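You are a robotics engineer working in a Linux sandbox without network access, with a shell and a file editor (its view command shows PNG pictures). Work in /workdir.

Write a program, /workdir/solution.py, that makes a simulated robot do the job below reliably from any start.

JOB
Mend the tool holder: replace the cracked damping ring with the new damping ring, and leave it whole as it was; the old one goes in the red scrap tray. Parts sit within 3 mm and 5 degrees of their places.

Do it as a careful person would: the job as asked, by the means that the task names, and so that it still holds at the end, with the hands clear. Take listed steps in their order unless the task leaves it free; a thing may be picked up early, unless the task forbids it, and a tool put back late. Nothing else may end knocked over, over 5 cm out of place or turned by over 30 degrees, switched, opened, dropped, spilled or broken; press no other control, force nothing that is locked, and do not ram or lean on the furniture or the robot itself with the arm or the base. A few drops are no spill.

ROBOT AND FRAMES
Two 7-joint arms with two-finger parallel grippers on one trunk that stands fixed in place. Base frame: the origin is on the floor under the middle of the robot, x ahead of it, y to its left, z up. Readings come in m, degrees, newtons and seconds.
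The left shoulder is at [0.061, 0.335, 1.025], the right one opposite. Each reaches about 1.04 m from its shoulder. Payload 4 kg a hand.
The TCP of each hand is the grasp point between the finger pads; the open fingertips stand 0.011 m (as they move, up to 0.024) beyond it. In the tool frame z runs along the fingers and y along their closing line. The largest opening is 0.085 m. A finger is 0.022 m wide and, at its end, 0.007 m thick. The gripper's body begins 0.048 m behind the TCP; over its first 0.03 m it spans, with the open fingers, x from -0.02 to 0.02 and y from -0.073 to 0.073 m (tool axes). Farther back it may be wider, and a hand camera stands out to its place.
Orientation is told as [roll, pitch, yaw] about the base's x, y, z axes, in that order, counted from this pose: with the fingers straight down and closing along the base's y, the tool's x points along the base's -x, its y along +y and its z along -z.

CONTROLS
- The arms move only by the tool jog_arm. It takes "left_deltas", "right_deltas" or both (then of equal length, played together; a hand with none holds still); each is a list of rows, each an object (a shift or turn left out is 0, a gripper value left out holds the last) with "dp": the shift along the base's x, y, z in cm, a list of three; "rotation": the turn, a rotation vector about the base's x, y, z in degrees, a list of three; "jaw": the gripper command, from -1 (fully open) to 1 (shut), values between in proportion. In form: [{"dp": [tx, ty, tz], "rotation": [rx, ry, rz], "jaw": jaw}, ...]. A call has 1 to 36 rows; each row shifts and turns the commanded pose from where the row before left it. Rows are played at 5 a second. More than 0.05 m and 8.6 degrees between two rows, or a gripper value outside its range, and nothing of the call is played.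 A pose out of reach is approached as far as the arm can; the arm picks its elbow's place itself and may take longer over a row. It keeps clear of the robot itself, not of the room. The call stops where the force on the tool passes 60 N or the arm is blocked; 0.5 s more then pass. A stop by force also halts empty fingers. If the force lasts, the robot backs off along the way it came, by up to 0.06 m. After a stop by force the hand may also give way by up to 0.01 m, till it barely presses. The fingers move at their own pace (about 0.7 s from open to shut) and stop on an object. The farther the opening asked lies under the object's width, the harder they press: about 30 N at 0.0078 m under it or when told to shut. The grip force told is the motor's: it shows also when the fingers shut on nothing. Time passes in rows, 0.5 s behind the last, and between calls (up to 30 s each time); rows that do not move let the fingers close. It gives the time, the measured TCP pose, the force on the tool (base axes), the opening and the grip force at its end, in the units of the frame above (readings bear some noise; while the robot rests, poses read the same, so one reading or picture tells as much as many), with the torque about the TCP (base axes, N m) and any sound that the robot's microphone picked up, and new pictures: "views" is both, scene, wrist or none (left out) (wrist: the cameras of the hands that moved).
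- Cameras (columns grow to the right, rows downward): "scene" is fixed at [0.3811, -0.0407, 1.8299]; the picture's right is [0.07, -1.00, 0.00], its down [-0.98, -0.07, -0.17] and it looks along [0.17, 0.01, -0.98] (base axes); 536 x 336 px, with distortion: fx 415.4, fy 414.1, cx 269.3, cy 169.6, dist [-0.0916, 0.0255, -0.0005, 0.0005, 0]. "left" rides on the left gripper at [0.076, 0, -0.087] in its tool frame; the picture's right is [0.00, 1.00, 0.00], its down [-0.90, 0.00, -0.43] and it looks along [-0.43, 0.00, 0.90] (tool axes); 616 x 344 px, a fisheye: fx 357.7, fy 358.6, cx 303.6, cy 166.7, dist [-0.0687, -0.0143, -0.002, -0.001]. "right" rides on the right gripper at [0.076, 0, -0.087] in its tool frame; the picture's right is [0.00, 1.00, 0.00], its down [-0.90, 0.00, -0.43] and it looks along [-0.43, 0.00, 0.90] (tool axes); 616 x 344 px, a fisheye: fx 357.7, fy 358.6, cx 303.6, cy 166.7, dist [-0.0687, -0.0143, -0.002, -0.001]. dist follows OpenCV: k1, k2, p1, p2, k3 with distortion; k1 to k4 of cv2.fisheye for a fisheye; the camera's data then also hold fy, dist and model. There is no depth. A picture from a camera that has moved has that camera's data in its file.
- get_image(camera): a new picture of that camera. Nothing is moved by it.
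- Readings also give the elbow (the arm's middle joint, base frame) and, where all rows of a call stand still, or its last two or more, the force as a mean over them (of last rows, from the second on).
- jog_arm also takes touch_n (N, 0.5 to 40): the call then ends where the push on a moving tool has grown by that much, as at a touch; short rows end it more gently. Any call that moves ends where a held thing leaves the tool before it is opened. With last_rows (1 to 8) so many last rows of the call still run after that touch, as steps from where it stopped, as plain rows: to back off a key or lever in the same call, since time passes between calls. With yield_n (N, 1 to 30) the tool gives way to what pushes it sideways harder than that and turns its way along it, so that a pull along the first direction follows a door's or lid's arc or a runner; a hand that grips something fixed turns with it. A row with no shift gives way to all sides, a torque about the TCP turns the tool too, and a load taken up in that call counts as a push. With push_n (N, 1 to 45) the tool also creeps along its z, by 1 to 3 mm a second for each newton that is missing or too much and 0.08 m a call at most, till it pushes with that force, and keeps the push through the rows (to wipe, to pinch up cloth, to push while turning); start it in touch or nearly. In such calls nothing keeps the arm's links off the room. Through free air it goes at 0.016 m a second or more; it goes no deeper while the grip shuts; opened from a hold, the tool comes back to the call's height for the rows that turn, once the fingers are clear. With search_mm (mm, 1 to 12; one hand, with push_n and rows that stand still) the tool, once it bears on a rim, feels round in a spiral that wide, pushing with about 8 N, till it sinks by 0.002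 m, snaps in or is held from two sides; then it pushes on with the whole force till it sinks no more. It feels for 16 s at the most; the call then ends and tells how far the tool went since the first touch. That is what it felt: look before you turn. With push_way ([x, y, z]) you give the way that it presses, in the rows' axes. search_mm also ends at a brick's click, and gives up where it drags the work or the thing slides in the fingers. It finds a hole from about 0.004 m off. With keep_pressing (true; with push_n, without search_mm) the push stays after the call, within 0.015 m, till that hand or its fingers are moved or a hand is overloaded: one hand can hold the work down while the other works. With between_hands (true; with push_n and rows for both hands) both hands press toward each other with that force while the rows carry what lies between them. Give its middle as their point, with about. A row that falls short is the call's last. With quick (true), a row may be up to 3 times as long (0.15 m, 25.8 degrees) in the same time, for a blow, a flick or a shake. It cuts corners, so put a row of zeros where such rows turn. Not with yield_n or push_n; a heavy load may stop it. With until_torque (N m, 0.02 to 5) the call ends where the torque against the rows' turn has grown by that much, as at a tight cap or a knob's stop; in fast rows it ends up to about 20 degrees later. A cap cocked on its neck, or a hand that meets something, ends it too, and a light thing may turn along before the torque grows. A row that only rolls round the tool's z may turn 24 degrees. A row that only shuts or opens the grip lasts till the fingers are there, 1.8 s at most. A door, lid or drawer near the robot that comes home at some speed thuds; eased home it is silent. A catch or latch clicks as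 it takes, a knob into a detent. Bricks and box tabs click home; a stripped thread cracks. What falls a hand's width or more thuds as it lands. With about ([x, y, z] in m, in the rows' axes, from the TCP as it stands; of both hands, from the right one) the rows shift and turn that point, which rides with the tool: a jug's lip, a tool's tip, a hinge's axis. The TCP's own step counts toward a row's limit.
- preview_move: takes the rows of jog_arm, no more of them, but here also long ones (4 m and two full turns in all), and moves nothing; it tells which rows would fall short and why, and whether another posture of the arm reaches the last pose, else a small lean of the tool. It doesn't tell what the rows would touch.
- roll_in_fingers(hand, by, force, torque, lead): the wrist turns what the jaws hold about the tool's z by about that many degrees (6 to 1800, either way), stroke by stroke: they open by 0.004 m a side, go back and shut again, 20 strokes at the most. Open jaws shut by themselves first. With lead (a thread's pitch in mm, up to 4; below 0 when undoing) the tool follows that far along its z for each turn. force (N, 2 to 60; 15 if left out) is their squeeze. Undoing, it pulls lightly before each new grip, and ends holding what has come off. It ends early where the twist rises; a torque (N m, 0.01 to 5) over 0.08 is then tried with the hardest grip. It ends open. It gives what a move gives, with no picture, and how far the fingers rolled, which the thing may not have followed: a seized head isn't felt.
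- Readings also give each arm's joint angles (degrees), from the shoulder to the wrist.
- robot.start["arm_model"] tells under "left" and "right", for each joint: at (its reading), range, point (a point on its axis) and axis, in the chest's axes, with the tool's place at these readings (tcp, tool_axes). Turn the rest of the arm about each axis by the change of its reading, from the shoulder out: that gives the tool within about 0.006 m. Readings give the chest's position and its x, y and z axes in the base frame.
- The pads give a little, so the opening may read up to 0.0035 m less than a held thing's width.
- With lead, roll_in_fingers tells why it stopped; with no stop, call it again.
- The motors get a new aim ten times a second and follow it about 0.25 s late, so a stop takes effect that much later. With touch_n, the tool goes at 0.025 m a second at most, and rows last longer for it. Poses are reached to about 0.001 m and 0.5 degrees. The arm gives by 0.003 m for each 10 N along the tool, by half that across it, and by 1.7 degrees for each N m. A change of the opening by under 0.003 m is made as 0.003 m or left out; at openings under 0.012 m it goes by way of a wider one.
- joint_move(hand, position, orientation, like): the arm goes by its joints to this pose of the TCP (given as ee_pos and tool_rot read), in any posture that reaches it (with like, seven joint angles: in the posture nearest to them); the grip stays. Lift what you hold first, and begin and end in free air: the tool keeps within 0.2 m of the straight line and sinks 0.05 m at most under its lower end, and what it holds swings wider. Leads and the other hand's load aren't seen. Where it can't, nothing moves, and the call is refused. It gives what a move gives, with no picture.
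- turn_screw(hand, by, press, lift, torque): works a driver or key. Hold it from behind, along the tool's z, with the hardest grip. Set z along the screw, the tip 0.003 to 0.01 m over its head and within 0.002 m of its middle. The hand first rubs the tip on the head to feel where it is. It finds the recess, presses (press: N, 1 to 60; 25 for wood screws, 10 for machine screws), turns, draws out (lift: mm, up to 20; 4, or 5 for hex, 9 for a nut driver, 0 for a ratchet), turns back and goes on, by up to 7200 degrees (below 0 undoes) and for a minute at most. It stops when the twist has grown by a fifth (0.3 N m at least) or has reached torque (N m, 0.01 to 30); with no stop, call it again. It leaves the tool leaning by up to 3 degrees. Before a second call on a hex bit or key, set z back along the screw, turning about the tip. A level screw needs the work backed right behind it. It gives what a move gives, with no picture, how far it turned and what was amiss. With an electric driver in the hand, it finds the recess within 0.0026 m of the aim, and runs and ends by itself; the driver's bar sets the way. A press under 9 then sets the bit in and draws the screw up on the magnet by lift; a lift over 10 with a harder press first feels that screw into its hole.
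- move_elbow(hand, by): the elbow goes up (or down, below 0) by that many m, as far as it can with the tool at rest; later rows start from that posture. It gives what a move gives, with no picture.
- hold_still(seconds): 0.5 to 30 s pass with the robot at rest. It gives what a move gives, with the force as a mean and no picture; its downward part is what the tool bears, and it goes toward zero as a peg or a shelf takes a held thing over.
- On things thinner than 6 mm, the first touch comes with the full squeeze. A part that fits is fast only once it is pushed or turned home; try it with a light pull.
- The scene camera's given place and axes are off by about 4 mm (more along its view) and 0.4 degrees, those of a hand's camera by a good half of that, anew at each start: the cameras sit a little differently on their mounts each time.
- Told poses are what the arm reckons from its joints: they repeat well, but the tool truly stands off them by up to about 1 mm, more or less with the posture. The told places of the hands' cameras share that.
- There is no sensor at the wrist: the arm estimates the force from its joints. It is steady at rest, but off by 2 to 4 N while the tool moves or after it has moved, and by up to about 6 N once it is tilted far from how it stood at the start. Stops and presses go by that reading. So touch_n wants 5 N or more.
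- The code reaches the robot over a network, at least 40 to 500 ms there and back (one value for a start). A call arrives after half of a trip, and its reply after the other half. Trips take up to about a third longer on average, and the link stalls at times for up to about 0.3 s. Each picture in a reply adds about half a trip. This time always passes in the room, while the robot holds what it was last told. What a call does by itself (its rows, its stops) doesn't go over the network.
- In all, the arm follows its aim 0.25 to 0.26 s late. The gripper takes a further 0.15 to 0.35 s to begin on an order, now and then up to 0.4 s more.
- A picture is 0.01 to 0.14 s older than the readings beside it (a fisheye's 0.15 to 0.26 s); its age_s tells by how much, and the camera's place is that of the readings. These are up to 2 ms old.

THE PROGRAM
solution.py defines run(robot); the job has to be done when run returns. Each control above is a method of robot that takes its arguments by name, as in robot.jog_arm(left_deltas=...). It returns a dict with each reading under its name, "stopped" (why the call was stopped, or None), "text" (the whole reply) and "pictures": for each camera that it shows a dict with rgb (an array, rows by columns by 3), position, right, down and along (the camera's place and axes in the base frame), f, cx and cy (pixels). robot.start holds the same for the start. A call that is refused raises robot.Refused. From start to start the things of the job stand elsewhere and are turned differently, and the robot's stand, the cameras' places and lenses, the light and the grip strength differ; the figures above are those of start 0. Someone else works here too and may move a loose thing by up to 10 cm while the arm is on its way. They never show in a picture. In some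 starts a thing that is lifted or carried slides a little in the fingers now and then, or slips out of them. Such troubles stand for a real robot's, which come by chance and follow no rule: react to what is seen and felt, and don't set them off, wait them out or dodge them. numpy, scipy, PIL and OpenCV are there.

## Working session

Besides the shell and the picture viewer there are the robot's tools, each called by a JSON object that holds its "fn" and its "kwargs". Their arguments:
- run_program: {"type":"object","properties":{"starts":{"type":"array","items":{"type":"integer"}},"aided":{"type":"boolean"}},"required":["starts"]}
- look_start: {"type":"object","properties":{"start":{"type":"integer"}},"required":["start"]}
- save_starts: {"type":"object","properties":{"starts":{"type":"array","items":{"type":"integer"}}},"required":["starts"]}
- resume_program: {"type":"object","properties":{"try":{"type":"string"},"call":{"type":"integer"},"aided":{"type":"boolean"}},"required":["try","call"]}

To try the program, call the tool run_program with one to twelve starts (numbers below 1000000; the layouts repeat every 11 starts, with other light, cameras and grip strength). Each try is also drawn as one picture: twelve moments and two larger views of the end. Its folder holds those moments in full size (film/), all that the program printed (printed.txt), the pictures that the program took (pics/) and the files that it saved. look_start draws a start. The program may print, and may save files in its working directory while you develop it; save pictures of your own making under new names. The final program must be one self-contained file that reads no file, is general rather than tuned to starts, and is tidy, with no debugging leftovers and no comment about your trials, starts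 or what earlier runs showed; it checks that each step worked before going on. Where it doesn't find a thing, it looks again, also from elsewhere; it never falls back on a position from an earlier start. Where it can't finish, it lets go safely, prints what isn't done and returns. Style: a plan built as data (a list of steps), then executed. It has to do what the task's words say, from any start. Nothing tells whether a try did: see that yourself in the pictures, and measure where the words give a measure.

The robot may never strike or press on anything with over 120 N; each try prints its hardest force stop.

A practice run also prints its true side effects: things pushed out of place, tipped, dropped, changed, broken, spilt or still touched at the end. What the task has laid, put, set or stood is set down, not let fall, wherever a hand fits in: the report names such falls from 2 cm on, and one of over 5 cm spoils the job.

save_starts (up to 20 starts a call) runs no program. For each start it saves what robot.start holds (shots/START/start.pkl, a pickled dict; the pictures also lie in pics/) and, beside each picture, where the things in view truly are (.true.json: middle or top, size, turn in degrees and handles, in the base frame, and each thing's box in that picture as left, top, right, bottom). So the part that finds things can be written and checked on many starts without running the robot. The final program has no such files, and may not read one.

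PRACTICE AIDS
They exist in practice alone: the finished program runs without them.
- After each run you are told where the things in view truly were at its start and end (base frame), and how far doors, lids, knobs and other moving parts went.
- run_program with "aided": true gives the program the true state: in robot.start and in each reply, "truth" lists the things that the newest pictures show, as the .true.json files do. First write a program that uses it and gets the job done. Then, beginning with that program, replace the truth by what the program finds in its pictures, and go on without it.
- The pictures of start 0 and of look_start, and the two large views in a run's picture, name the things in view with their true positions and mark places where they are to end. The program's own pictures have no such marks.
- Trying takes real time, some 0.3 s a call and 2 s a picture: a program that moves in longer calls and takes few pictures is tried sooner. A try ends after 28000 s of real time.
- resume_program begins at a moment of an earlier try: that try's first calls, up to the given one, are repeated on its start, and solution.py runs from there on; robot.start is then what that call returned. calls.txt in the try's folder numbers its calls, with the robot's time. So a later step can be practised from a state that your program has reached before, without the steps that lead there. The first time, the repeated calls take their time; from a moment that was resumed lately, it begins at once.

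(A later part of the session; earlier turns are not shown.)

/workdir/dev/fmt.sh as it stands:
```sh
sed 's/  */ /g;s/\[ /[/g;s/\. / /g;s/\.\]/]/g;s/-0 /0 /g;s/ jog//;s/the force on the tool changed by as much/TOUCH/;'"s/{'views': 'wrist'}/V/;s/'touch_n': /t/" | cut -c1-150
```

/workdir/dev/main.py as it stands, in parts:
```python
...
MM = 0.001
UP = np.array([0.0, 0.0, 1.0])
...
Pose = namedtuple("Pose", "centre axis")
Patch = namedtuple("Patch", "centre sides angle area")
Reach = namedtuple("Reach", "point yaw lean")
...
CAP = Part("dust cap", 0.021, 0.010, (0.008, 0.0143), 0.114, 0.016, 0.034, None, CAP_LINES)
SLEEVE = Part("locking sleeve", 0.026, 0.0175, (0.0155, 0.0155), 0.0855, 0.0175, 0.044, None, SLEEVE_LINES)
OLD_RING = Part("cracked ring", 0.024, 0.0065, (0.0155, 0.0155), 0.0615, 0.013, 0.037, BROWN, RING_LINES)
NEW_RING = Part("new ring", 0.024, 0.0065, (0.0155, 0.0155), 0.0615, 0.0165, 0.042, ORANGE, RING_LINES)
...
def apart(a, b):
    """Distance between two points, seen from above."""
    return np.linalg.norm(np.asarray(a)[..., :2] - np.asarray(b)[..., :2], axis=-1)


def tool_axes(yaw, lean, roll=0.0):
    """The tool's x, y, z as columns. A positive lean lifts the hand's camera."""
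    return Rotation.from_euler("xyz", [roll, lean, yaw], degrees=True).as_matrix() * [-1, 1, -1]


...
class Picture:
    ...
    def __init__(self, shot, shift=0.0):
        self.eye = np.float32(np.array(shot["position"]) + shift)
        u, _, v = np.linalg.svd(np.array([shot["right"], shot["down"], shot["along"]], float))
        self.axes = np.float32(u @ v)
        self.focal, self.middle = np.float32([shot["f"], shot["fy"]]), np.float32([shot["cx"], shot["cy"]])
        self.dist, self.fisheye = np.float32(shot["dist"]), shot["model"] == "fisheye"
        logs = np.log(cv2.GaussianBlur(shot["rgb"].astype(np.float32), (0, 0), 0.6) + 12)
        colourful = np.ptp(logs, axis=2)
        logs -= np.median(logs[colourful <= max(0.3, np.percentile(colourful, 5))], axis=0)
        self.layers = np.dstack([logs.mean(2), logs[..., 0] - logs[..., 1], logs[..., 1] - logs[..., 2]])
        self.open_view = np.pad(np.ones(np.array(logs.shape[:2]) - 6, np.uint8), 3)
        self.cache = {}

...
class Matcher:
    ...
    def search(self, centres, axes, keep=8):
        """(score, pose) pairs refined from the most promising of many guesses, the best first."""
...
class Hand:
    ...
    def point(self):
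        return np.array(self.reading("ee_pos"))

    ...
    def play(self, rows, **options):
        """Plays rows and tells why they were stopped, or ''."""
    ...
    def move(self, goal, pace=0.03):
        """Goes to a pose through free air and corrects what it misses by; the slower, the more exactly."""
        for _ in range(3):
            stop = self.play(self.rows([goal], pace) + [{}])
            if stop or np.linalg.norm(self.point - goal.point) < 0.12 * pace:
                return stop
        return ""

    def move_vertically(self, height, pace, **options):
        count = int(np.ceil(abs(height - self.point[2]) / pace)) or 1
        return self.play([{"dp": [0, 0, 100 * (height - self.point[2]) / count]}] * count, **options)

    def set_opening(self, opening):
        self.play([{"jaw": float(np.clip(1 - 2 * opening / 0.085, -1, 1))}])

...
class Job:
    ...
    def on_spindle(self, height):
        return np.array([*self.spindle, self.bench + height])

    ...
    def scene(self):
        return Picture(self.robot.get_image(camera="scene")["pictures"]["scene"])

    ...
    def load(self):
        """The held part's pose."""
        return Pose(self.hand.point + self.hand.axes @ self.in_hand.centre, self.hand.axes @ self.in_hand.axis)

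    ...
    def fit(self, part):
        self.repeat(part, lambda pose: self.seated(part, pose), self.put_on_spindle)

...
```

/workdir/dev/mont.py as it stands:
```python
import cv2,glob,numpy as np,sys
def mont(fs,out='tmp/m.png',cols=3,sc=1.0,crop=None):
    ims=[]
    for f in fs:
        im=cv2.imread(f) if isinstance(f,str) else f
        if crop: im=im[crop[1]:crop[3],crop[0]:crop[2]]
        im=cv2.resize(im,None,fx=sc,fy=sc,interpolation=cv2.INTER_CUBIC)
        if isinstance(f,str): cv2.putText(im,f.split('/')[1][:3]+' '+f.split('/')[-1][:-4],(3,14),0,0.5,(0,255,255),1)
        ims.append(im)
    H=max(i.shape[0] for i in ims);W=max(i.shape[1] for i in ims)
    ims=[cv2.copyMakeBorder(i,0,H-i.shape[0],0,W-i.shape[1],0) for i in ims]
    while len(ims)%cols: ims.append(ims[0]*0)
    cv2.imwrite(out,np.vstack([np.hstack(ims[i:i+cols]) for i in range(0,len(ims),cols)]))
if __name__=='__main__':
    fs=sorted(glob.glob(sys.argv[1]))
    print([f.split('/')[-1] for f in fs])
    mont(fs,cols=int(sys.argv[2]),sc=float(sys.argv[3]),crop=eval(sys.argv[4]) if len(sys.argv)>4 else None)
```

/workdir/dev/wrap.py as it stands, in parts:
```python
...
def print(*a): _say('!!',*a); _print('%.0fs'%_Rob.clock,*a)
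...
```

```bash
cd /workdir && cat > dev/ev.sh <<'E'
# events only: ev.sh run part-word
grep -E "FAULT|SEARCH|INSPECT|REC|CHANGES|HELD|!!|== |T $2" /workdir/runs/$1/log.txt | sh /workdir/dev/fmt.sh | awk '{ if ($1=="T") {last=$0} else { if (last) print last; last=""; print } }'
E
sh dev/ev.sh 028_start6 locking | sed -n '14,48p'; echo; grep -A42 '== scrap cracked' runs/028_start2/log.txt | head -62 | sh dev/fmt.sh;  for f in runs/028_*/log.txt; do grep 'T locking' $f | tail -1; done
```

```text
 HELD locking sleeve [3.13, 3.13] [1.3 0 16.3] lean 0 [600.4 388 1006.2] tilt 1 dir -17 ERR [0.4 -1 1.2] ttilt 0
!! FAULT topple locking sleeve
 T locking sleeve [0.591, 0.392, 0.876] yaw -26.0 tilt 90
!! the locking sleeve slipped out; trying again
 SEARCH locking sleeve 1 0.47@597,356,876/90 0.07@694,382,868/0 0.07@694,383,868/180 0.05@699,374,890/123
 SEARCH locking sleeve 2 1.11@591,390,875/90 0.80@578,364,876/91 0.80@578,364,876/91 0.74@579,363,876/91
 INSPECT locking sleeve [590.6 390.3 875.1] tilt 90 dir -115 ERR [-0.4 -1.7 -0.9] ttilt 90
== take locking sleeve
!! FAULT invert locking sleeve
 REC locking sleeve [1.44] [591 390.2 876.3] tilt 90 dir -115 ERR [0 -1.8 0.3] ttilt 90
 T locking sleeve [0.601, 0.388, 0.867] yaw -146.0 tilt 180
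!! the locking sleeve slipped out; trying again
 SEARCH locking sleeve 1 0.93@601,385,868/178 0.77@597,387,870/14 0.76@597,387,870/166 0.75@597,387,871/165
 SEARCH locking sleeve 2 1.20@600,386,866/179 1.15@600,386,865/179 0.60@600,386,867/1 0.60@600,386,867/1
 INSPECT locking sleeve [600.4 386.3 867.4] tilt 180 dir 0 ERR [-0.6 -1.7 0.4] ttilt 180
== take locking sleeve
 REC locking sleeve [0.71] None
!! the locking sleeve has moved; trying again
 REC locking sleeve [1.13, 1.02] [601.1 385.5 867.4] tilt 180 dir 0 ERR [0.1 -2.5 0.4] ttilt 180
== take locking sleeve
 REC locking sleeve [0.69] None
!! the locking sleeve has moved; trying again
 REC locking sleeve [1.13, 1.03] [600.7 385.5 867.4] tilt 180 dir 0 ERR [-0.3 -2.5 0.4] ttilt 180
== take locking sleeve
 REC locking sleeve [0.66] None
!! the locking sleeve has moved; trying again
 REC locking sleeve [1.1, 0.98] [601.1 385.6 867.4] tilt 180 dir 0 ERR [0.1 -2.4 0.4] ttilt 180
== take locking sleeve
 REC locking sleeve [0.66] None
!! the locking sleeve has moved; trying again
 REC locking sleeve [1.11, 1.0] [600.9 385.5 867.4] tilt 180 dir 0 ERR [-0.1 -2.5 0.4] ttilt 180
== take locking sleeve
 REC locking sleeve [0.68] None
!! the locking sleeve has moved; trying again
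 REC locking sleeve [1.02, 0.9] [601 385.5 867.4] tilt 180 dir 0 ERR [0 -2.5 0.4] ttilt 180

== scrap cracked ring
 60 152.5 [431.5 -447.2 1009.1] [0 0 164] F [0 1 -0] w 74.9 gf 0.0 
 61 153.8 [431.7 -447.2 1009 ] [0 0 164] F [0 1 -0] w 74.9 gf 0.0 V 
 REC cracked ring [2.44, 2.39] [431.7 -446.3 908.6] tilt 0 dir 0 ERR [0.7 -0.3 -3.4] ttilt 0
== take cracked ring
 62 156.2 [431.7 -447.2 1009 ] [0 0 164] F [0 1 -0] w 65.9 gf 0.0 
 63 157.4 [432.2 -445.9 1009.2] [0 0 163] F [0 -1 1] w 65.9 gf 0.1 
 64 161.8 [431.9 -446.4 920.6] [0 0 163] F [0 1 2] w 65.9 gf 0.1 {t9} 
 65 163.4 [432.3 -445.7 920.9] [0 0 163] F [0 2 2] w 47.7 gf 39.9 
 66 165.0 [432.3 -445.7 920.9] [0 0 163] F [0 2 2] w 47.7 gf 39.5 
 67 166.7 [432.2 -445.5 932.8] [0 0 163] F [1 0 -2] w 47.7 gf 39.6 
 T cracked damping ring [0.431, -0.446, 0.923] yaw -135.0 tilt 1
 68 169.4 [431.8 -445.7 1012.2] [0 0 163] F [0 0 -1] w 37.1 gf 0.2 the held thing left the tool; the comman 
 T cracked damping ring [0.432, -0.444, 0.957] yaw -145.0 tilt 8
 69 171.1 [431.8 -445.7 1012.1] [0 0 163] F [0 0 -1] w 37.1 gf 0.1 
 T cracked damping ring [0.431, -0.446, 0.912] yaw -142.0 tilt 0
!! the cracked ring slipped out; trying again
 70 172.1 [431.9 -445.7 1015.6] [0 0 163] F [-1 1 -0] w 37.1 gf 0.1 
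 71 173.7 [431.5 -445.7 1015.1] [0 0 163] F [-1 1 -0] w 75.2 gf 0.0 
 72 175.4 [431.4 -446.8 1015.1] [0 0 164] F [2 1 -1] w 75.2 gf 0.0 
 73 176.7 [431.7 -445.7 1008.7] [0 0 163] F [0 0 1] w 75.2 gf 0.0 
 74 177.9 [431.7 -445.8 1008.8] [0 0 163] F [0 0 1] w 75.2 gf 0.0 V 
 SEARCH cracked ring 1 2.35@432,-446,909/1 2.35@432,-446,909/0 2.34@432,-446,909/1 2.34@432,-446,909/0
 75 183.4 [431.6 -445.9 1014.9] [0 0 163] F [-1 1 -1] w 75.2 gf 0.0 
 76 185.1 [431.4 -446.9 1015.2] [0 0 164] F [0 1 -0] w 75.2 gf 0.0 
 77 186.3 [431.8 -445.5 1008.6] [0 0 164] F [1 2 1] w 75.2 gf 0.1 
 78 187.5 [431.8 -445.6 1008.9] [0 0 164] F [1 2 1] w 75.2 gf 0.0 V 
 79 188.8 [432.2 -446 1014.8] [0 0 164] F [0 1 -1] w 75.2 gf 0.1 
 80 192.7 [431.8 -446.1 1014.8] [0 0 73] F [-1 1 -0] w 75.2 gf 0.1 
 81 193.9 [431.7 -446 1008 ] [0 0 74] F [-1 1 0] w 75.2 gf 0.0 
 82 195.1 [431.8 -446 1008.3] [0 0 74] F [-1 1 0] w 75.2 gf 0.0 V 
 SEARCH cracked ring 2 2.23@432,-446,909/1 2.23@432,-446,909/1 2.23@432,-446,909/1 2.23@432,-446,908/0
 INSPECT cracked ring [431.7 -446.3 908.4] tilt 0 dir 0 ERR [0.7 -0.3 -3.6] ttilt 0
== take cracked ring
 83 203.5 [431.7 -446 1008.2] [0 0 74] F [-1 1 0] w 65.9 gf 0.2 
 84 207.0 [432 -446 1008.9] [0 0 164] F [0 1 1] w 65.9 gf 0.0 
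 85 211.4 [432 -446.2 920 ] [0 0 164] F [0 -1 1] w 65.9 gf 0.0 {t9} 
 86 213.0 [432.3 -445.3 920.7] [0 0 164] F [0 3 0] w 47.4 gf 37.8 
 87 214.6 [432.3 -445.3 920.7] [0 0 164] F [0 3 0] w 47.4 gf 37.8 
 88 216.2 [431.8 -445.7 930.8] [0 0 164] F [2 3 -4] w 47.4 gf 37.3 
 T cracked damping ring [0.431, -0.446, 0.922] yaw -142.0 tilt 1
 89 218.7 [432 -446.4 1014.3] [0 0 164] F [-1 0 -2] w 37.1 gf 0.1 
 T cracked damping ring [0.43, -0.452, 0.973] yaw -148.0 tilt 39
--
== scrap cracked ring
214 479.6 [482.3 -313.7 1008.2] [0 0 164] F [-1 0 -1] w 75.5 gf 0.1 
215 480.8 [482.1 -314.2 1008.3] [0 0 164] F [-1 0 -1] w 75.5 gf 0.1 V 
 REC cracked ring [4.41, 4.36] [482.4 -313.4 861.1] tilt 0 dir 0 ERR [0.4 -0.4 1.1] ttilt 180
216 483.6 [448.8 -301.2 1008.5] [0 0 163] F [0 0 1] w 75.5 gf 0.1 
217 484.9 [448.7 -301.2 1008.6] [0 0 163] F [0 0 1] w 75.5 gf 0.0 V 
 TRAY [481.9 -310.6] [111.4 130.8] [0.484, -0.307, 0.861]
!! The holder is mended and the cracked ring is in the scrap tray.
218 487.4 [368.5 -307.3 1070.7] [0 0 -175] F [1 1 0] w 75.5 gf 0.0 
        T locking sleeve [0.52, -0.01, 0.936] yaw -153.0 tilt 1
        T locking sleeve [0.432, -0.445, 0.936] yaw -107.0 tilt 0
        T locking sleeve [0.62, 0.14, 0.936] yaw 81.0 tilt 0
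        T locking sleeve [0.57, -0.061, 0.936] yaw 170.0 tilt 0
    INSPECT locking sleeve [600.4 386.3 867.4] tilt 180 dir 0 ERR [-0.6 -1.7  0.4] ttilt 180
```

```bash
cd /workdir && python3 - <<'E'
import glob,re
for f in sorted(glob.glob('runs/0[12]*_*/log.txt'),key=lambda f:(int(f.split('start')[1].split('/')[0]),f)):
    L=open(f).read().split('\n'); ev=[]
    for i,l in enumerate(L):
        if ('left the tool' in l and 'comman' in l) and not any('FAULT' in x for x in L[max(0,i-3):i]):
            step=[x for x in L[:i] if x.startswith('==')]
            m=re.search(r'\[\s*([-\d.]+)\s+([-\d.]+)\s+([-\d.]+)',l); w=re.search(r'w ([\d.]+) gf ([\d.]+)',l)
            ev.append('%s z%s w%s/%s'%(step[-1][3:] if step else '',m.group(3),w.group(1),w.group(2)))
    print(f.split('/')[1],ev) if ev else print(f.split('/')[1],end=' ')
E
sed -n '/^ 89 218/,/^100 /p' runs/028_start2/log.txt | sh dev/fmt.sh | head -20
```

```text
021_start0 015_start1 016_start1 019_start1 020_start1 025_start1 ['fit dust cap z1001.1 w29.6/0.0', 'fit dust cap z999.4 w19.7/0.1']
026_start1 028_start1 021_start2 022_start2 ['take new ring z984.5 w44.8/9.8', 'take locking sleeve z971.1 w44.8/0.0']
024_start2 025_start2 026_start2 ['take dust cap z916.6 w32.3/0.1', 'take cracked ring z983.1 w25.0/42.8', 'take cracked ring z1014.2 w0.0/34.8']
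028_start2 ['take locking sleeve z1020.5 w40.6/0.1', 'take cracked ring z1012.2 w37.1/0.2', 'take cracked ring z1014.4 w37.1/0.1']
011_start3 021_start3 025_start3 026_start3 ['take new ring z874.1 w42.8/3.0']
028_start3 021_start4 022_start4 023_start4 024_start4 028_start4 021_start5 ['take cracked ring z993.4 w32.5/1.4']
021_start6 025_start6 ['take locking sleeve z1021.7 w44.5/0.0', 'take new ring z884.7 w41.6/3.0', 'take locking sleeve z994.9 w40.8/0.1']
028_start6 ['take locking sleeve z934. w42.0/0.0']
021_start7 021_start8 025_start8 010_start9 021_start9 022_start9 ['take dust cap z877.1 w39.9/2.5', 'take dust cap z889. w36.7/0.4', 'take dust cap z901.5 w39.7/7.0', 'take dust cap z913.3 w39.3/2.5', 'take dust cap z891.3 w47.3/0.0', 'take dust cap z895.6 w39.9/3.3']
023_start9 024_start9 025_start9 021_start10 022_start10 024_start10 ['take new ring z872.4 w43.2/2.5']
012_start12 013_start12 014_start12 017_start12 018_start12 026_start13 026_start14 ['take new ring z1015.6 w42.1/0.1']
026_start15 026_start16 026_start17  89 218.7 [432 -446.4 1014.3] [0 0 164] F [-1 0 -2] w 37.1 gf 0.1 
 T cracked damping ring [0.43, -0.452, 0.973] yaw -148.0 tilt 39
 90 219.5 [432 -446.4 1014.4] [0 0 164] F [-1 0 -2] w 37.1 gf 0.1 the held thing left the tool; the comman thud 
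 T cracked damping ring [0.407, -0.497, 0.862] yaw 102.0 tilt 165
!! the cracked ring slipped out; trying again
 91 221.2 [432 -446.3 1014.4] [0 0 164] F [-1 0 -2] w 75.2 gf 0.1 
 92 222.8 [431.4 -447.4 1015.2] [0 0 164] F [-1 0 0] w 75.2 gf 0.0 
 93 224.1 [431.5 -447.5 1008.4] [0 0 163] F [-2 -1 0] w 75.2 gf 0.1 
 94 225.3 [431.5 -447.5 1008.6] [0 0 163] F [-2 -1 0] w 75.2 gf 0.1 V 
 SEARCH cracked ring 1 3.59@406,-499,860/13 3.59@406,-499,860/13 3.59@406,-499,860/14 3.57@407,-499,860/14
 95 229.8 [431.3 -447.5 1015.6] [0 0 163] F [0 1 -1] w 75.2 gf 0.1 
 96 233.9 [406.5 -498 1014.9] [0 0 64] F [1 0 0] w 75.2 gf 0.0 
 97 235.1 [406.3 -498.9 1008.6] [0 0 64] F [0 1 0] w 75.2 gf 0.0 
 98 236.3 [406.3 -498.9 1008.8] [0 0 64] F [0 1 0] w 75.2 gf 0.1 V 
 99 237.6 [406.3 -498.9 1014.9] [0 0 64] F [-1 -1 -2] w 75.2 gf 0.1 
100 241.5 [406.6 -499 1015 ] [0 0 154] F [0 0 -1] w 75.2 gf 0.1 
```

```bash
cd /workdir && grep -n " 15[5-7]\.[0-9] s" runs/028_start2/calls.txt; grep -A3 '== take cracked' runs/028_start1/log.txt | sh dev/fmt.sh; cat > dev/x2.py <<'E'
import numpy as np
def run(robot):
    S='right'; st={'r':robot.start}
    def jog(rows,**k): st['r']=robot.jog_arm(**{S+'_deltas':rows},**k); return st['r']
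    def p(): return np.array(st['r'][S+'_ee_pos'])
    def go(t,pace,**k):
        d=np.array(t)-p(); n=max(1,int(np.ceil(np.linalg.norm(d)/pace))); return jog([{'dp':(100*d/n).tolist()}]*n,**k)
    def jaw(o): jog([{'jaw':1-2*o/0.085}])
    def ring():
        r=jog([{}],views='wrist'); t=[t for t in r['truth'] if t['name'].startswith('cracked')]
        return (t[0]['centre'],t[0]['tilt']) if t else None
    c=np.array(CENTRE)
    for g,z,dx,dy,pace in CASES:
        jaw(0.066); xy=c+[dx/1000,dy/1000]
        go([*xy,1.0],0.02); go([*xy,1.0],0.02); go([*xy,z],0.012); go([*xy,z],0.012); jaw(g); jog([{}]*3)
        go([*xy,z+0.012],0.004); r=go([*xy,1.012],pace); r2=jog([{}]*3); t=ring()
        print(g,z,dx,dy,pace,'w %.1f gf %.1f'%(r2[S+'_gripper_width']*1000,r2[S+'_gripper_force']),t,(r['stopped'] or '')[:30])
        if r2[S+'_gripper_force']>0.5 and r2[S+'_gripper_width']>0.012:
            d=c-np.array(t[0][:2]); go(p()+[*d,0.9765-t[0][2]],0.01); jaw(0.066)
        jog([{}]*3); t=ring()
        if t is None or np.hypot(*(c-t[0][:2]))>0.01: print('lost',t); return
        if t[0][2]>0.914:
            go([*c,1.01],0.01); jaw(0.036); go([*c,0.943],0.006,touch_n=18); go([*c,1.0],0.02)
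CENTRE=[0.4317,-0.4463]
CASES=[(g,z,dx,dy,0.015) for g in (0,0.032,0.037) for z in (0.924,0.9206) for dx,dy in ((0,0),(1,1),(-1,-1),(1,-1))]
E
cp dev/x2.py solution.py
```

```text
77:77 156.2 s jog_arm
78:78 157.4 s jog_arm
== take cracked ring
123 334.9 [519.7 -9.9 1007.3] [0 0 -144] F [1 0 -1] w 65.3 gf 0.0 
124 335.9 [520 -10.2 1007.5] [0 0 -144] F [0 0 -1] w 65.3 gf 0.0 
125 340.0 [519.7 -10.1 922.4] [0 0 -144] F [2 0 0] w 65.3 gf 0.1 {t9} 
```

{"fn": "resume_program", "kwargs": {"try": "028_start2", "call": 78, "aided": true}}

```text
start 2: the program ran to its end; ended at 212 s after 34 calls; force stops 1, the hardest at 66 N; side effects: none; picture: runs/029_start2/film.png
truly, at the start (base frame, m): new damping ring middle [0.545, -0.438, 0.857], turned -149.0 degrees; locking sleeve middle [0.431, -0.445, 0.936], turned -135.0 degrees; dust cap middle [0.431, -0.445, 0.964], turned -135.0 degrees; cracked damping ring middle [0.431, -0.445, 0.912], turned -135.0 degrees; scrap tray top [0.484, -0.307, 0.854], turned -135.0 degrees; face gear middle [0.279, -0.647, 0.857], turned -135.0 degrees; press ram middle [0.509, -0.82, 1.042], slid to 0.0 (shut 0.0, open 0.032); red scrap tray middle [0.484, -0.307, 0.861], turned -135.0 degrees; ball bearing started in its seat middle [0.336, -0.76, 0.872], slid to 0.0 (shut 0.0, open 0.006); motor end shield middle [0.336, -0.76, 0.86], turned -135.0 degrees; press lever middle [0.522, -0.903, 1.176], turned to -0.0 degrees (shut 0.0, open 140.0)
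truly, at the end (base frame, m): new damping ring middle [0.545, -0.438, 0.857], turned -149.0 degrees; locking sleeve middle [0.462, -0.528, 0.868], turned -140.0 degrees; dust cap middle [0.387, -0.563, 0.86], turned -127.0 degrees; cracked damping ring middle [0.397, -0.511, 0.856], turned 130.0 degrees; scrap tray top [0.484, -0.307, 0.854], turned -135.0 degrees; red scrap tray middle [0.484, -0.307, 0.861], turned -135.0 degrees; face gear middle [0.279, -0.647, 0.857], turned -135.0 degrees; ball bearing started in its seat middle [0.336, -0.76, 0.872], slid to 0.0 (shut 0.0, open 0.006); motor end shield middle [0.336, -0.76, 0.86], turned -135.0 degrees; press ram middle [0.509, -0.82, 1.042], slid to 0.0 (shut 0.0, open 0.032)
truly, parts that move: press ram slides from 0 (shut) to 32 (open) mm: 0 at the start, 0 to 0 on the way, 0 at the end; ball bearing started in its seat slides from 0 (shut) to 6 (open) mm: 0 at the start, 0 to 0 on the way, 0 at the end; press lever turns from 0 (shut) to 140 (open) degrees: -0 at the start, -0 to -0 on the way, -0 at the end; fuse test key slides from 0 (shut) to 2 (open) mm: -0 at the start, -0 to -0 on the way, -0 at the end; armature tester switch turns from -9 (shut) to 9 (open) degrees: -9 at the start, -9 to -9 on the way, -9 at the end
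0 0.924 0 0 0.015 w 26.9 gf 40.1 ([0.43, -0.447, 0.995], 2) 
0 0.924 1 1 0.015 w 43.2 gf 0.6 ([0.424, -0.466, 0.929], 89) stopped in row 6 (right hand):
lost ([0.397, -0.511, 0.856], 180)
```

```bash
cd /workdir && sed -i '/^CASES/d' dev/x2.py && echo "CASES=[(g,0.924,dx,dy,pace) for g,pace in ((0.045,0.005),(0.044,0.005),(0.045,0.015)) for dx,dy in ((0,0),(1,1),(-1,-1),(1,-1),(0,2),(0,-1.5),(2,0),(-2,0.5))]" >> dev/x2.py && cp dev/x2.py solution.py
```

```text
(no output)
```

{"fn": "resume_program", "kwargs": {"try": "028_start2", "call": 78, "aided": true}}

```text
start 2: the program ran to its end; ended at 522 s after 228 calls; force stops 0; side effects: holder ring worn was dropped, not set down; picture: runs/030_start2/film.png
truly, at the start (base frame, m): new damping ring middle [0.545, -0.438, 0.857], turned -149.0 degrees; locking sleeve middle [0.431, -0.445, 0.936], turned -135.0 degrees; dust cap middle [0.431, -0.445, 0.964], turned -135.0 degrees; cracked damping ring middle [0.431, -0.445, 0.912], turned -135.0 degrees; scrap tray top [0.484, -0.307, 0.854], turned -135.0 degrees; face gear middle [0.279, -0.647, 0.857], turned -135.0 degrees; press ram middle [0.509, -0.82, 1.042], slid to 0.0 (shut 0.0, open 0.032); red scrap tray middle [0.484, -0.307, 0.861], turned -135.0 degrees; ball bearing started in its seat middle [0.336, -0.76, 0.872], slid to 0.0 (shut 0.0, open 0.006); motor end shield middle [0.336, -0.76, 0.86], turned -135.0 degrees; press lever middle [0.522, -0.903, 1.176], turned to -0.0 degrees (shut 0.0, open 140.0)
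truly, at the end (base frame, m): new damping ring middle [0.545, -0.438, 0.857], turned -149.0 degrees; locking sleeve middle [0.462, -0.528, 0.868], turned -140.0 degrees; dust cap middle [0.387, -0.563, 0.86], turned -127.0 degrees; cracked damping ring middle [0.194, -0.682, 0.857], turned -145.0 degrees; scrap tray top [0.484, -0.307, 0.854], turned -135.0 degrees; red scrap tray middle [0.484, -0.307, 0.861], turned -135.0 degrees; face gear middle [0.279, -0.647, 0.857], turned -135.0 degrees; ball bearing started in its seat middle [0.336, -0.76, 0.872], slid to 0.0 (shut 0.0, open 0.006); motor end shield middle [0.336, -0.76, 0.86], turned -135.0 degrees; press ram middle [0.509, -0.82, 1.042], slid to 0.0 (shut 0.0, open 0.032)
truly, parts that move: press ram slides from 0 (shut) to 32 (open) mm: 0 at the start, 0 to 0 on the way, 0 at the end; ball bearing started in its seat slides from 0 (shut) to 6 (open) mm: 0 at the start, 0 to 0 on the way, 0 at the end; press lever turns from 0 (shut) to 140 (open) degrees: -0 at the start, -0 to -0 on the way, -0 at the end
0.045 0.924 0 0 0.005 w 44.8 gf 1.2 ([0.43, -0.447, 0.999], 1) 
0.045 0.924 1 1 0.005 w 45.1 gf 0.0 ([0.431, -0.445, 0.914], 4) stopped in row 15 (right hand)
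0.045 0.924 -1 -1 0.005 w 44.2 gf 1.5 ([0.432, -0.451, 1.002], 2) 
0.045 0.924 1 -1 0.005 w 44.8 gf 2.0 ([0.432, -0.45, 0.992], 4) 
0.045 0.924 0 2 0.005 w 44.8 gf 0.1 ([0.432, -0.446, 0.912], 0) stopped in row 15 (right hand)
0.045 0.924 0 -1.5 0.005 w 44.5 gf 1.2 ([0.43, -0.452, 0.978], 2) stopped in row 13 (right hand)
0.045 0.924 2 0 0.005 w 44.5 gf 1.0 ([0.431, -0.446, 0.998], 4) 
0.045 0.924 -2 0.5 0.005 w 44.5 gf 1.4 ([0.43, -0.447, 0.999], 1) 
0.044 0.924 0 0 0.005 w 42.9 gf 2.0 ([0.43, -0.447, 1.0], 1) 
0.044 0.924 1 1 0.005 w 43.5 gf 2.3 ([0.431, -0.445, 1.0], 1) 
0.044 0.924 -1 -1 0.005 w 45.1 gf 0.1 ([0.432, -0.445, 0.912], 0) stopped in row 15 (right hand)
0.044 0.924 1 -1 0.005 w 42.9 gf 2.5 ([0.432, -0.451, 0.999], 2) 
0.044 0.924 0 2 0.005 w 43.5 gf 0.0 ([0.431, -0.445, 0.912], 0) stopped in row 15 (right hand)
0.044 0.924 0 -1.5 0.005 w 44.5 gf 0.0 ([0.194, -0.682, 0.857], 0) stopped in row 16 (right hand)
lost ([0.194, -0.682, 0.857], 0)
```

```bash
cd /workdir && python3 - <<'E'
import sys; sys.path.insert(0,'dev')
from show import *
L=load('028_start2'); e=[e for e in L if e['n']==61][0]; st=e['state']
np.set_printoptions(precision=6)
open('dev/st2.py','w').write('from numpy import array\n_ST='+repr({k:(v if k!='in_hand' else None) for k,v in st.items()}).replace('np.float64','float').replace(', dtype=float32','').replace('np.float32','float')+'\n')
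print(open('dev/st2.py').read())
E
cat > dev/x3.py <<'E'
def run(robot):
    j=Job(robot); h=j.hand=j.hands[1]; j.bench=_ST['bench']; j.spindle=_ST['spindle']; j.tray=Patch(*_ST['tray']); h.camera_error=_ST['cam']; j.work_yaw=_ST['work_yaw']
    P={p.name:p for p in (CAP,SLEEVE,OLD_RING,NEW_RING)}; j.poses={P[k]:Pose(*v) for k,v in _ST['poses'].items()}; j.seen[:]=True
    j.first_scene=j.scene()
    def ring():
        h.play([{}],views='wrist'); t=[t for t in h.reply['truth'] if t['name'].startswith('cracked')]
        return (np.array(t[0]['centre']),t[0]['tilt']) if t else (np.zeros(3),-1)
    res={}
    for g,pace,dx,dy in CASES:
        h.set_opening(0.066); ax=tool_axes(j.work_yaw,0); xy=j.spindle+(ax@[dx,dy,0])[:2]*MM
        h.move(Reach(np.array([*xy,1.005]),j.work_yaw,0),0.01); h.move_vertically(0.924,0.012); p0=h.point; h.set_opening(g); h.play([{}]*3); p1=h.point
        h.move_vertically(0.936,0.004); stop=h.move_vertically(1.012,pace); h.play([{}]*3); c,t=ring()
        ok=h.grips_something and c[2]>0.985
        res.setdefault((g,pace),[]).append('%d,%d%s%s'%(dx,dy,'ok' if ok else 'LOST','F' if 'force' in stop else 'S' if stop else '')+('(%.0f/%d)'%((h.point[2]-c[2])*1000,t) if ok else ''))
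        if ok:
            h.move(Reach(h.point+[*(j.spindle-c[:2]),0.9765-c[2]],j.work_yaw,0),0.01)
        h.set_opening(0.066); h.play([{}]*3); h.move_vertically(1.01,0.02); c,t=ring()
        if apart(c,j.spindle)>0.01 or c[2]>0.914:
            j.poses[OLD_RING]=Pose(c if t>=0 else j.on_spindle(0.06),UP); j.doubtful.add(OLD_RING)
            try:
                tk=Job.take
                def take(s,part): tk(s,part); s.hand.set_opening(0.043)
                Job.take=take; j.fit(OLD_RING)
            except Exception as x: print('end',repr(x)); break
            finally: Job.take=tk
    for k,v in res.items(): print(k,' '.join(v))
OFF=((0,0),(1,1),(-1,-1),(1,-1),(-1,1),(0,2),(0,-2),(2,0))
E
cat > tmp/cases.py <<'E'
CASES=[(g,pace,dx,dy) for g,pace in ((0,0.015),(0,0.005),(0.032,0.005),(0.032,0.015),(0,0.04)) for dx,dy in OFF]
E
sed 's/0.0615, 0.013, 0.037, BROWN/0.0615, 0.013, 0.043, BROWN/' dev/main.py | cat - dev/st2.py dev/x3.py tmp/cases.py > solution.py
```

```text
from numpy import array
_ST={'bench': float(0.8506), 'spindle': array([ 0.431714, -0.446324]), 'tray': (array([ 0.483125, -0.309375]), array([0.111369, 0.130815]), float(0.7853981633974483), 0.014409375921636602), 'cam': array([ 0.002679, -0.001921, -0.006995]), 'poses': {'new ring': (array([ 0.545   , -0.4375  ,  0.862822]), array([0., 0., 1.])), 'cracked ring': (array([ 0.431714, -0.446324,  0.9121  ]), array([0., 0., 1.])), 'dust cap': (array([ 0.388735, -0.564133,  0.8606  ]), array([0., 0., 1.])), 'locking sleeve': (array([ 0.463409, -0.529848,  0.8681  ]), array([0., 0., 1.]))}, 'in_hand': None, 'work_yaw': float(163.45349381894306)}
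```

{"fn": "resume_program", "kwargs": {"try": "028_start2", "call": 78, "aided": true}}

```text
start 2: the program ran to its end; ended at 5780 s after 2983 calls; force stops 0; side effects: holder ring worn was dropped, not set down; picture: runs/031_start2/film.png
truly, at the start (base frame, m): new damping ring middle [0.545, -0.438, 0.857], turned -149.0 degrees; locking sleeve middle [0.431, -0.445, 0.936], turned -135.0 degrees; dust cap middle [0.431, -0.445, 0.964], turned -135.0 degrees; cracked damping ring middle [0.431, -0.445, 0.912], turned -135.0 degrees; scrap tray top [0.484, -0.307, 0.854], turned -135.0 degrees; face gear middle [0.279, -0.647, 0.857], turned -135.0 degrees; press ram middle [0.509, -0.82, 1.042], slid to 0.0 (shut 0.0, open 0.032); red scrap tray middle [0.484, -0.307, 0.861], turned -135.0 degrees; ball bearing started in its seat middle [0.336, -0.76, 0.872], slid to 0.0 (shut 0.0, open 0.006); motor end shield middle [0.336, -0.76, 0.86], turned -135.0 degrees; press lever middle [0.522, -0.903, 1.176], turned to -0.0 degrees (shut 0.0, open 140.0)
truly, at the end (base frame, m): new damping ring middle [0.548, -0.437, 0.857], turned -148.0 degrees; locking sleeve middle [0.464, -0.529, 0.868], turned -140.0 degrees; dust cap middle [0.387, -0.568, 0.86], turned -128.0 degrees; cracked damping ring middle [0.459, -0.497, 0.879], turned -174.0 degrees; scrap tray top [0.485, -0.307, 0.854], turned -134.0 degrees; red scrap tray middle [0.485, -0.307, 0.861], turned -134.0 degrees; face gear middle [0.279, -0.647, 0.857], turned -135.0 degrees; ball bearing started in its seat middle [0.336, -0.76, 0.872], slid to 0.0 (shut 0.0, open 0.006); motor end shield middle [0.336, -0.76, 0.86], turned -135.0 degrees; press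 ram middle [0.509, -0.82, 1.042], slid to 0.0 (shut 0.0, open 0.032); new armature middle [0.138, -0.774, 0.871], turned -135.0 degrees; scorched armature middle [0.085, -0.721, 0.871], turned -135.0 degrees
truly, parts that move: press ram slides from 0 (shut) to 32 (open) mm: 0 at the start, 0 to 0 on the way, 0 at the end; ball bearing started in its seat slides from 0 (shut) to 6 (open) mm: 0 at the start, 0 to 0 on the way, 0 at the end; press lever turns from 0 (shut) to 140 (open) degrees: -0 at the start, -0 to -0 on the way, -0 at the end; fuse test key slides from 0 (shut) to 2 (open) mm: -0 at the start, -0 to -0 on the way, -0 at the end; armature tester switch turns from -9 (shut) to 9 (open) degrees: -9 at the start, -9 to -9 on the way, -9 at the end; crank gear in the case turns from 0 (shut) to 360 (open) degrees: -0 at the start, -0 to -0 on the way, -0 at the end
  the cracked ring slipped out; trying again
  the cracked ring slipped out; trying again
  the cracked ring has moved; trying again
  the cracked ring has moved; trying again
  the cracked ring has moved; trying again
  the cracked ring has moved; trying again
  the cracked ring has moved; trying again
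  the cracked ring has moved; trying again
  the cracked ring has moved; trying again
  the cracked ring has moved; trying again
  the cracked ring has moved; trying again
  the cracked ring has moved; trying again
  the cracked ring has moved; trying again
  the cracked ring has moved; trying again
end Unfinished("the cracked ring isn't in its place after 16 tries")
(0, 0.015) 0,0ok(17/1) 1,1ok(16/2) -1,-1ok(16/0) 1,-1ok(16/1) -1,1ok(17/1) 0,2ok(18/180) 0,-2ok(17/179) 2,0ok(14/180)
(0, 0.005) 0,0ok(16/1) 1,1ok(15/0) -1,-1ok(13/3) 1,-1ok(15/0) -1,1ok(15/1) 0,2ok(18/0) 0,-2ok(15/1) 2,0ok(15/1)
(0.032, 0.005) 0,0ok(15/174) 1,1ok(20/175) -1,-1LOST 1,-1LOST -1,1ok(15/4) 0,2ok(17/1)
```

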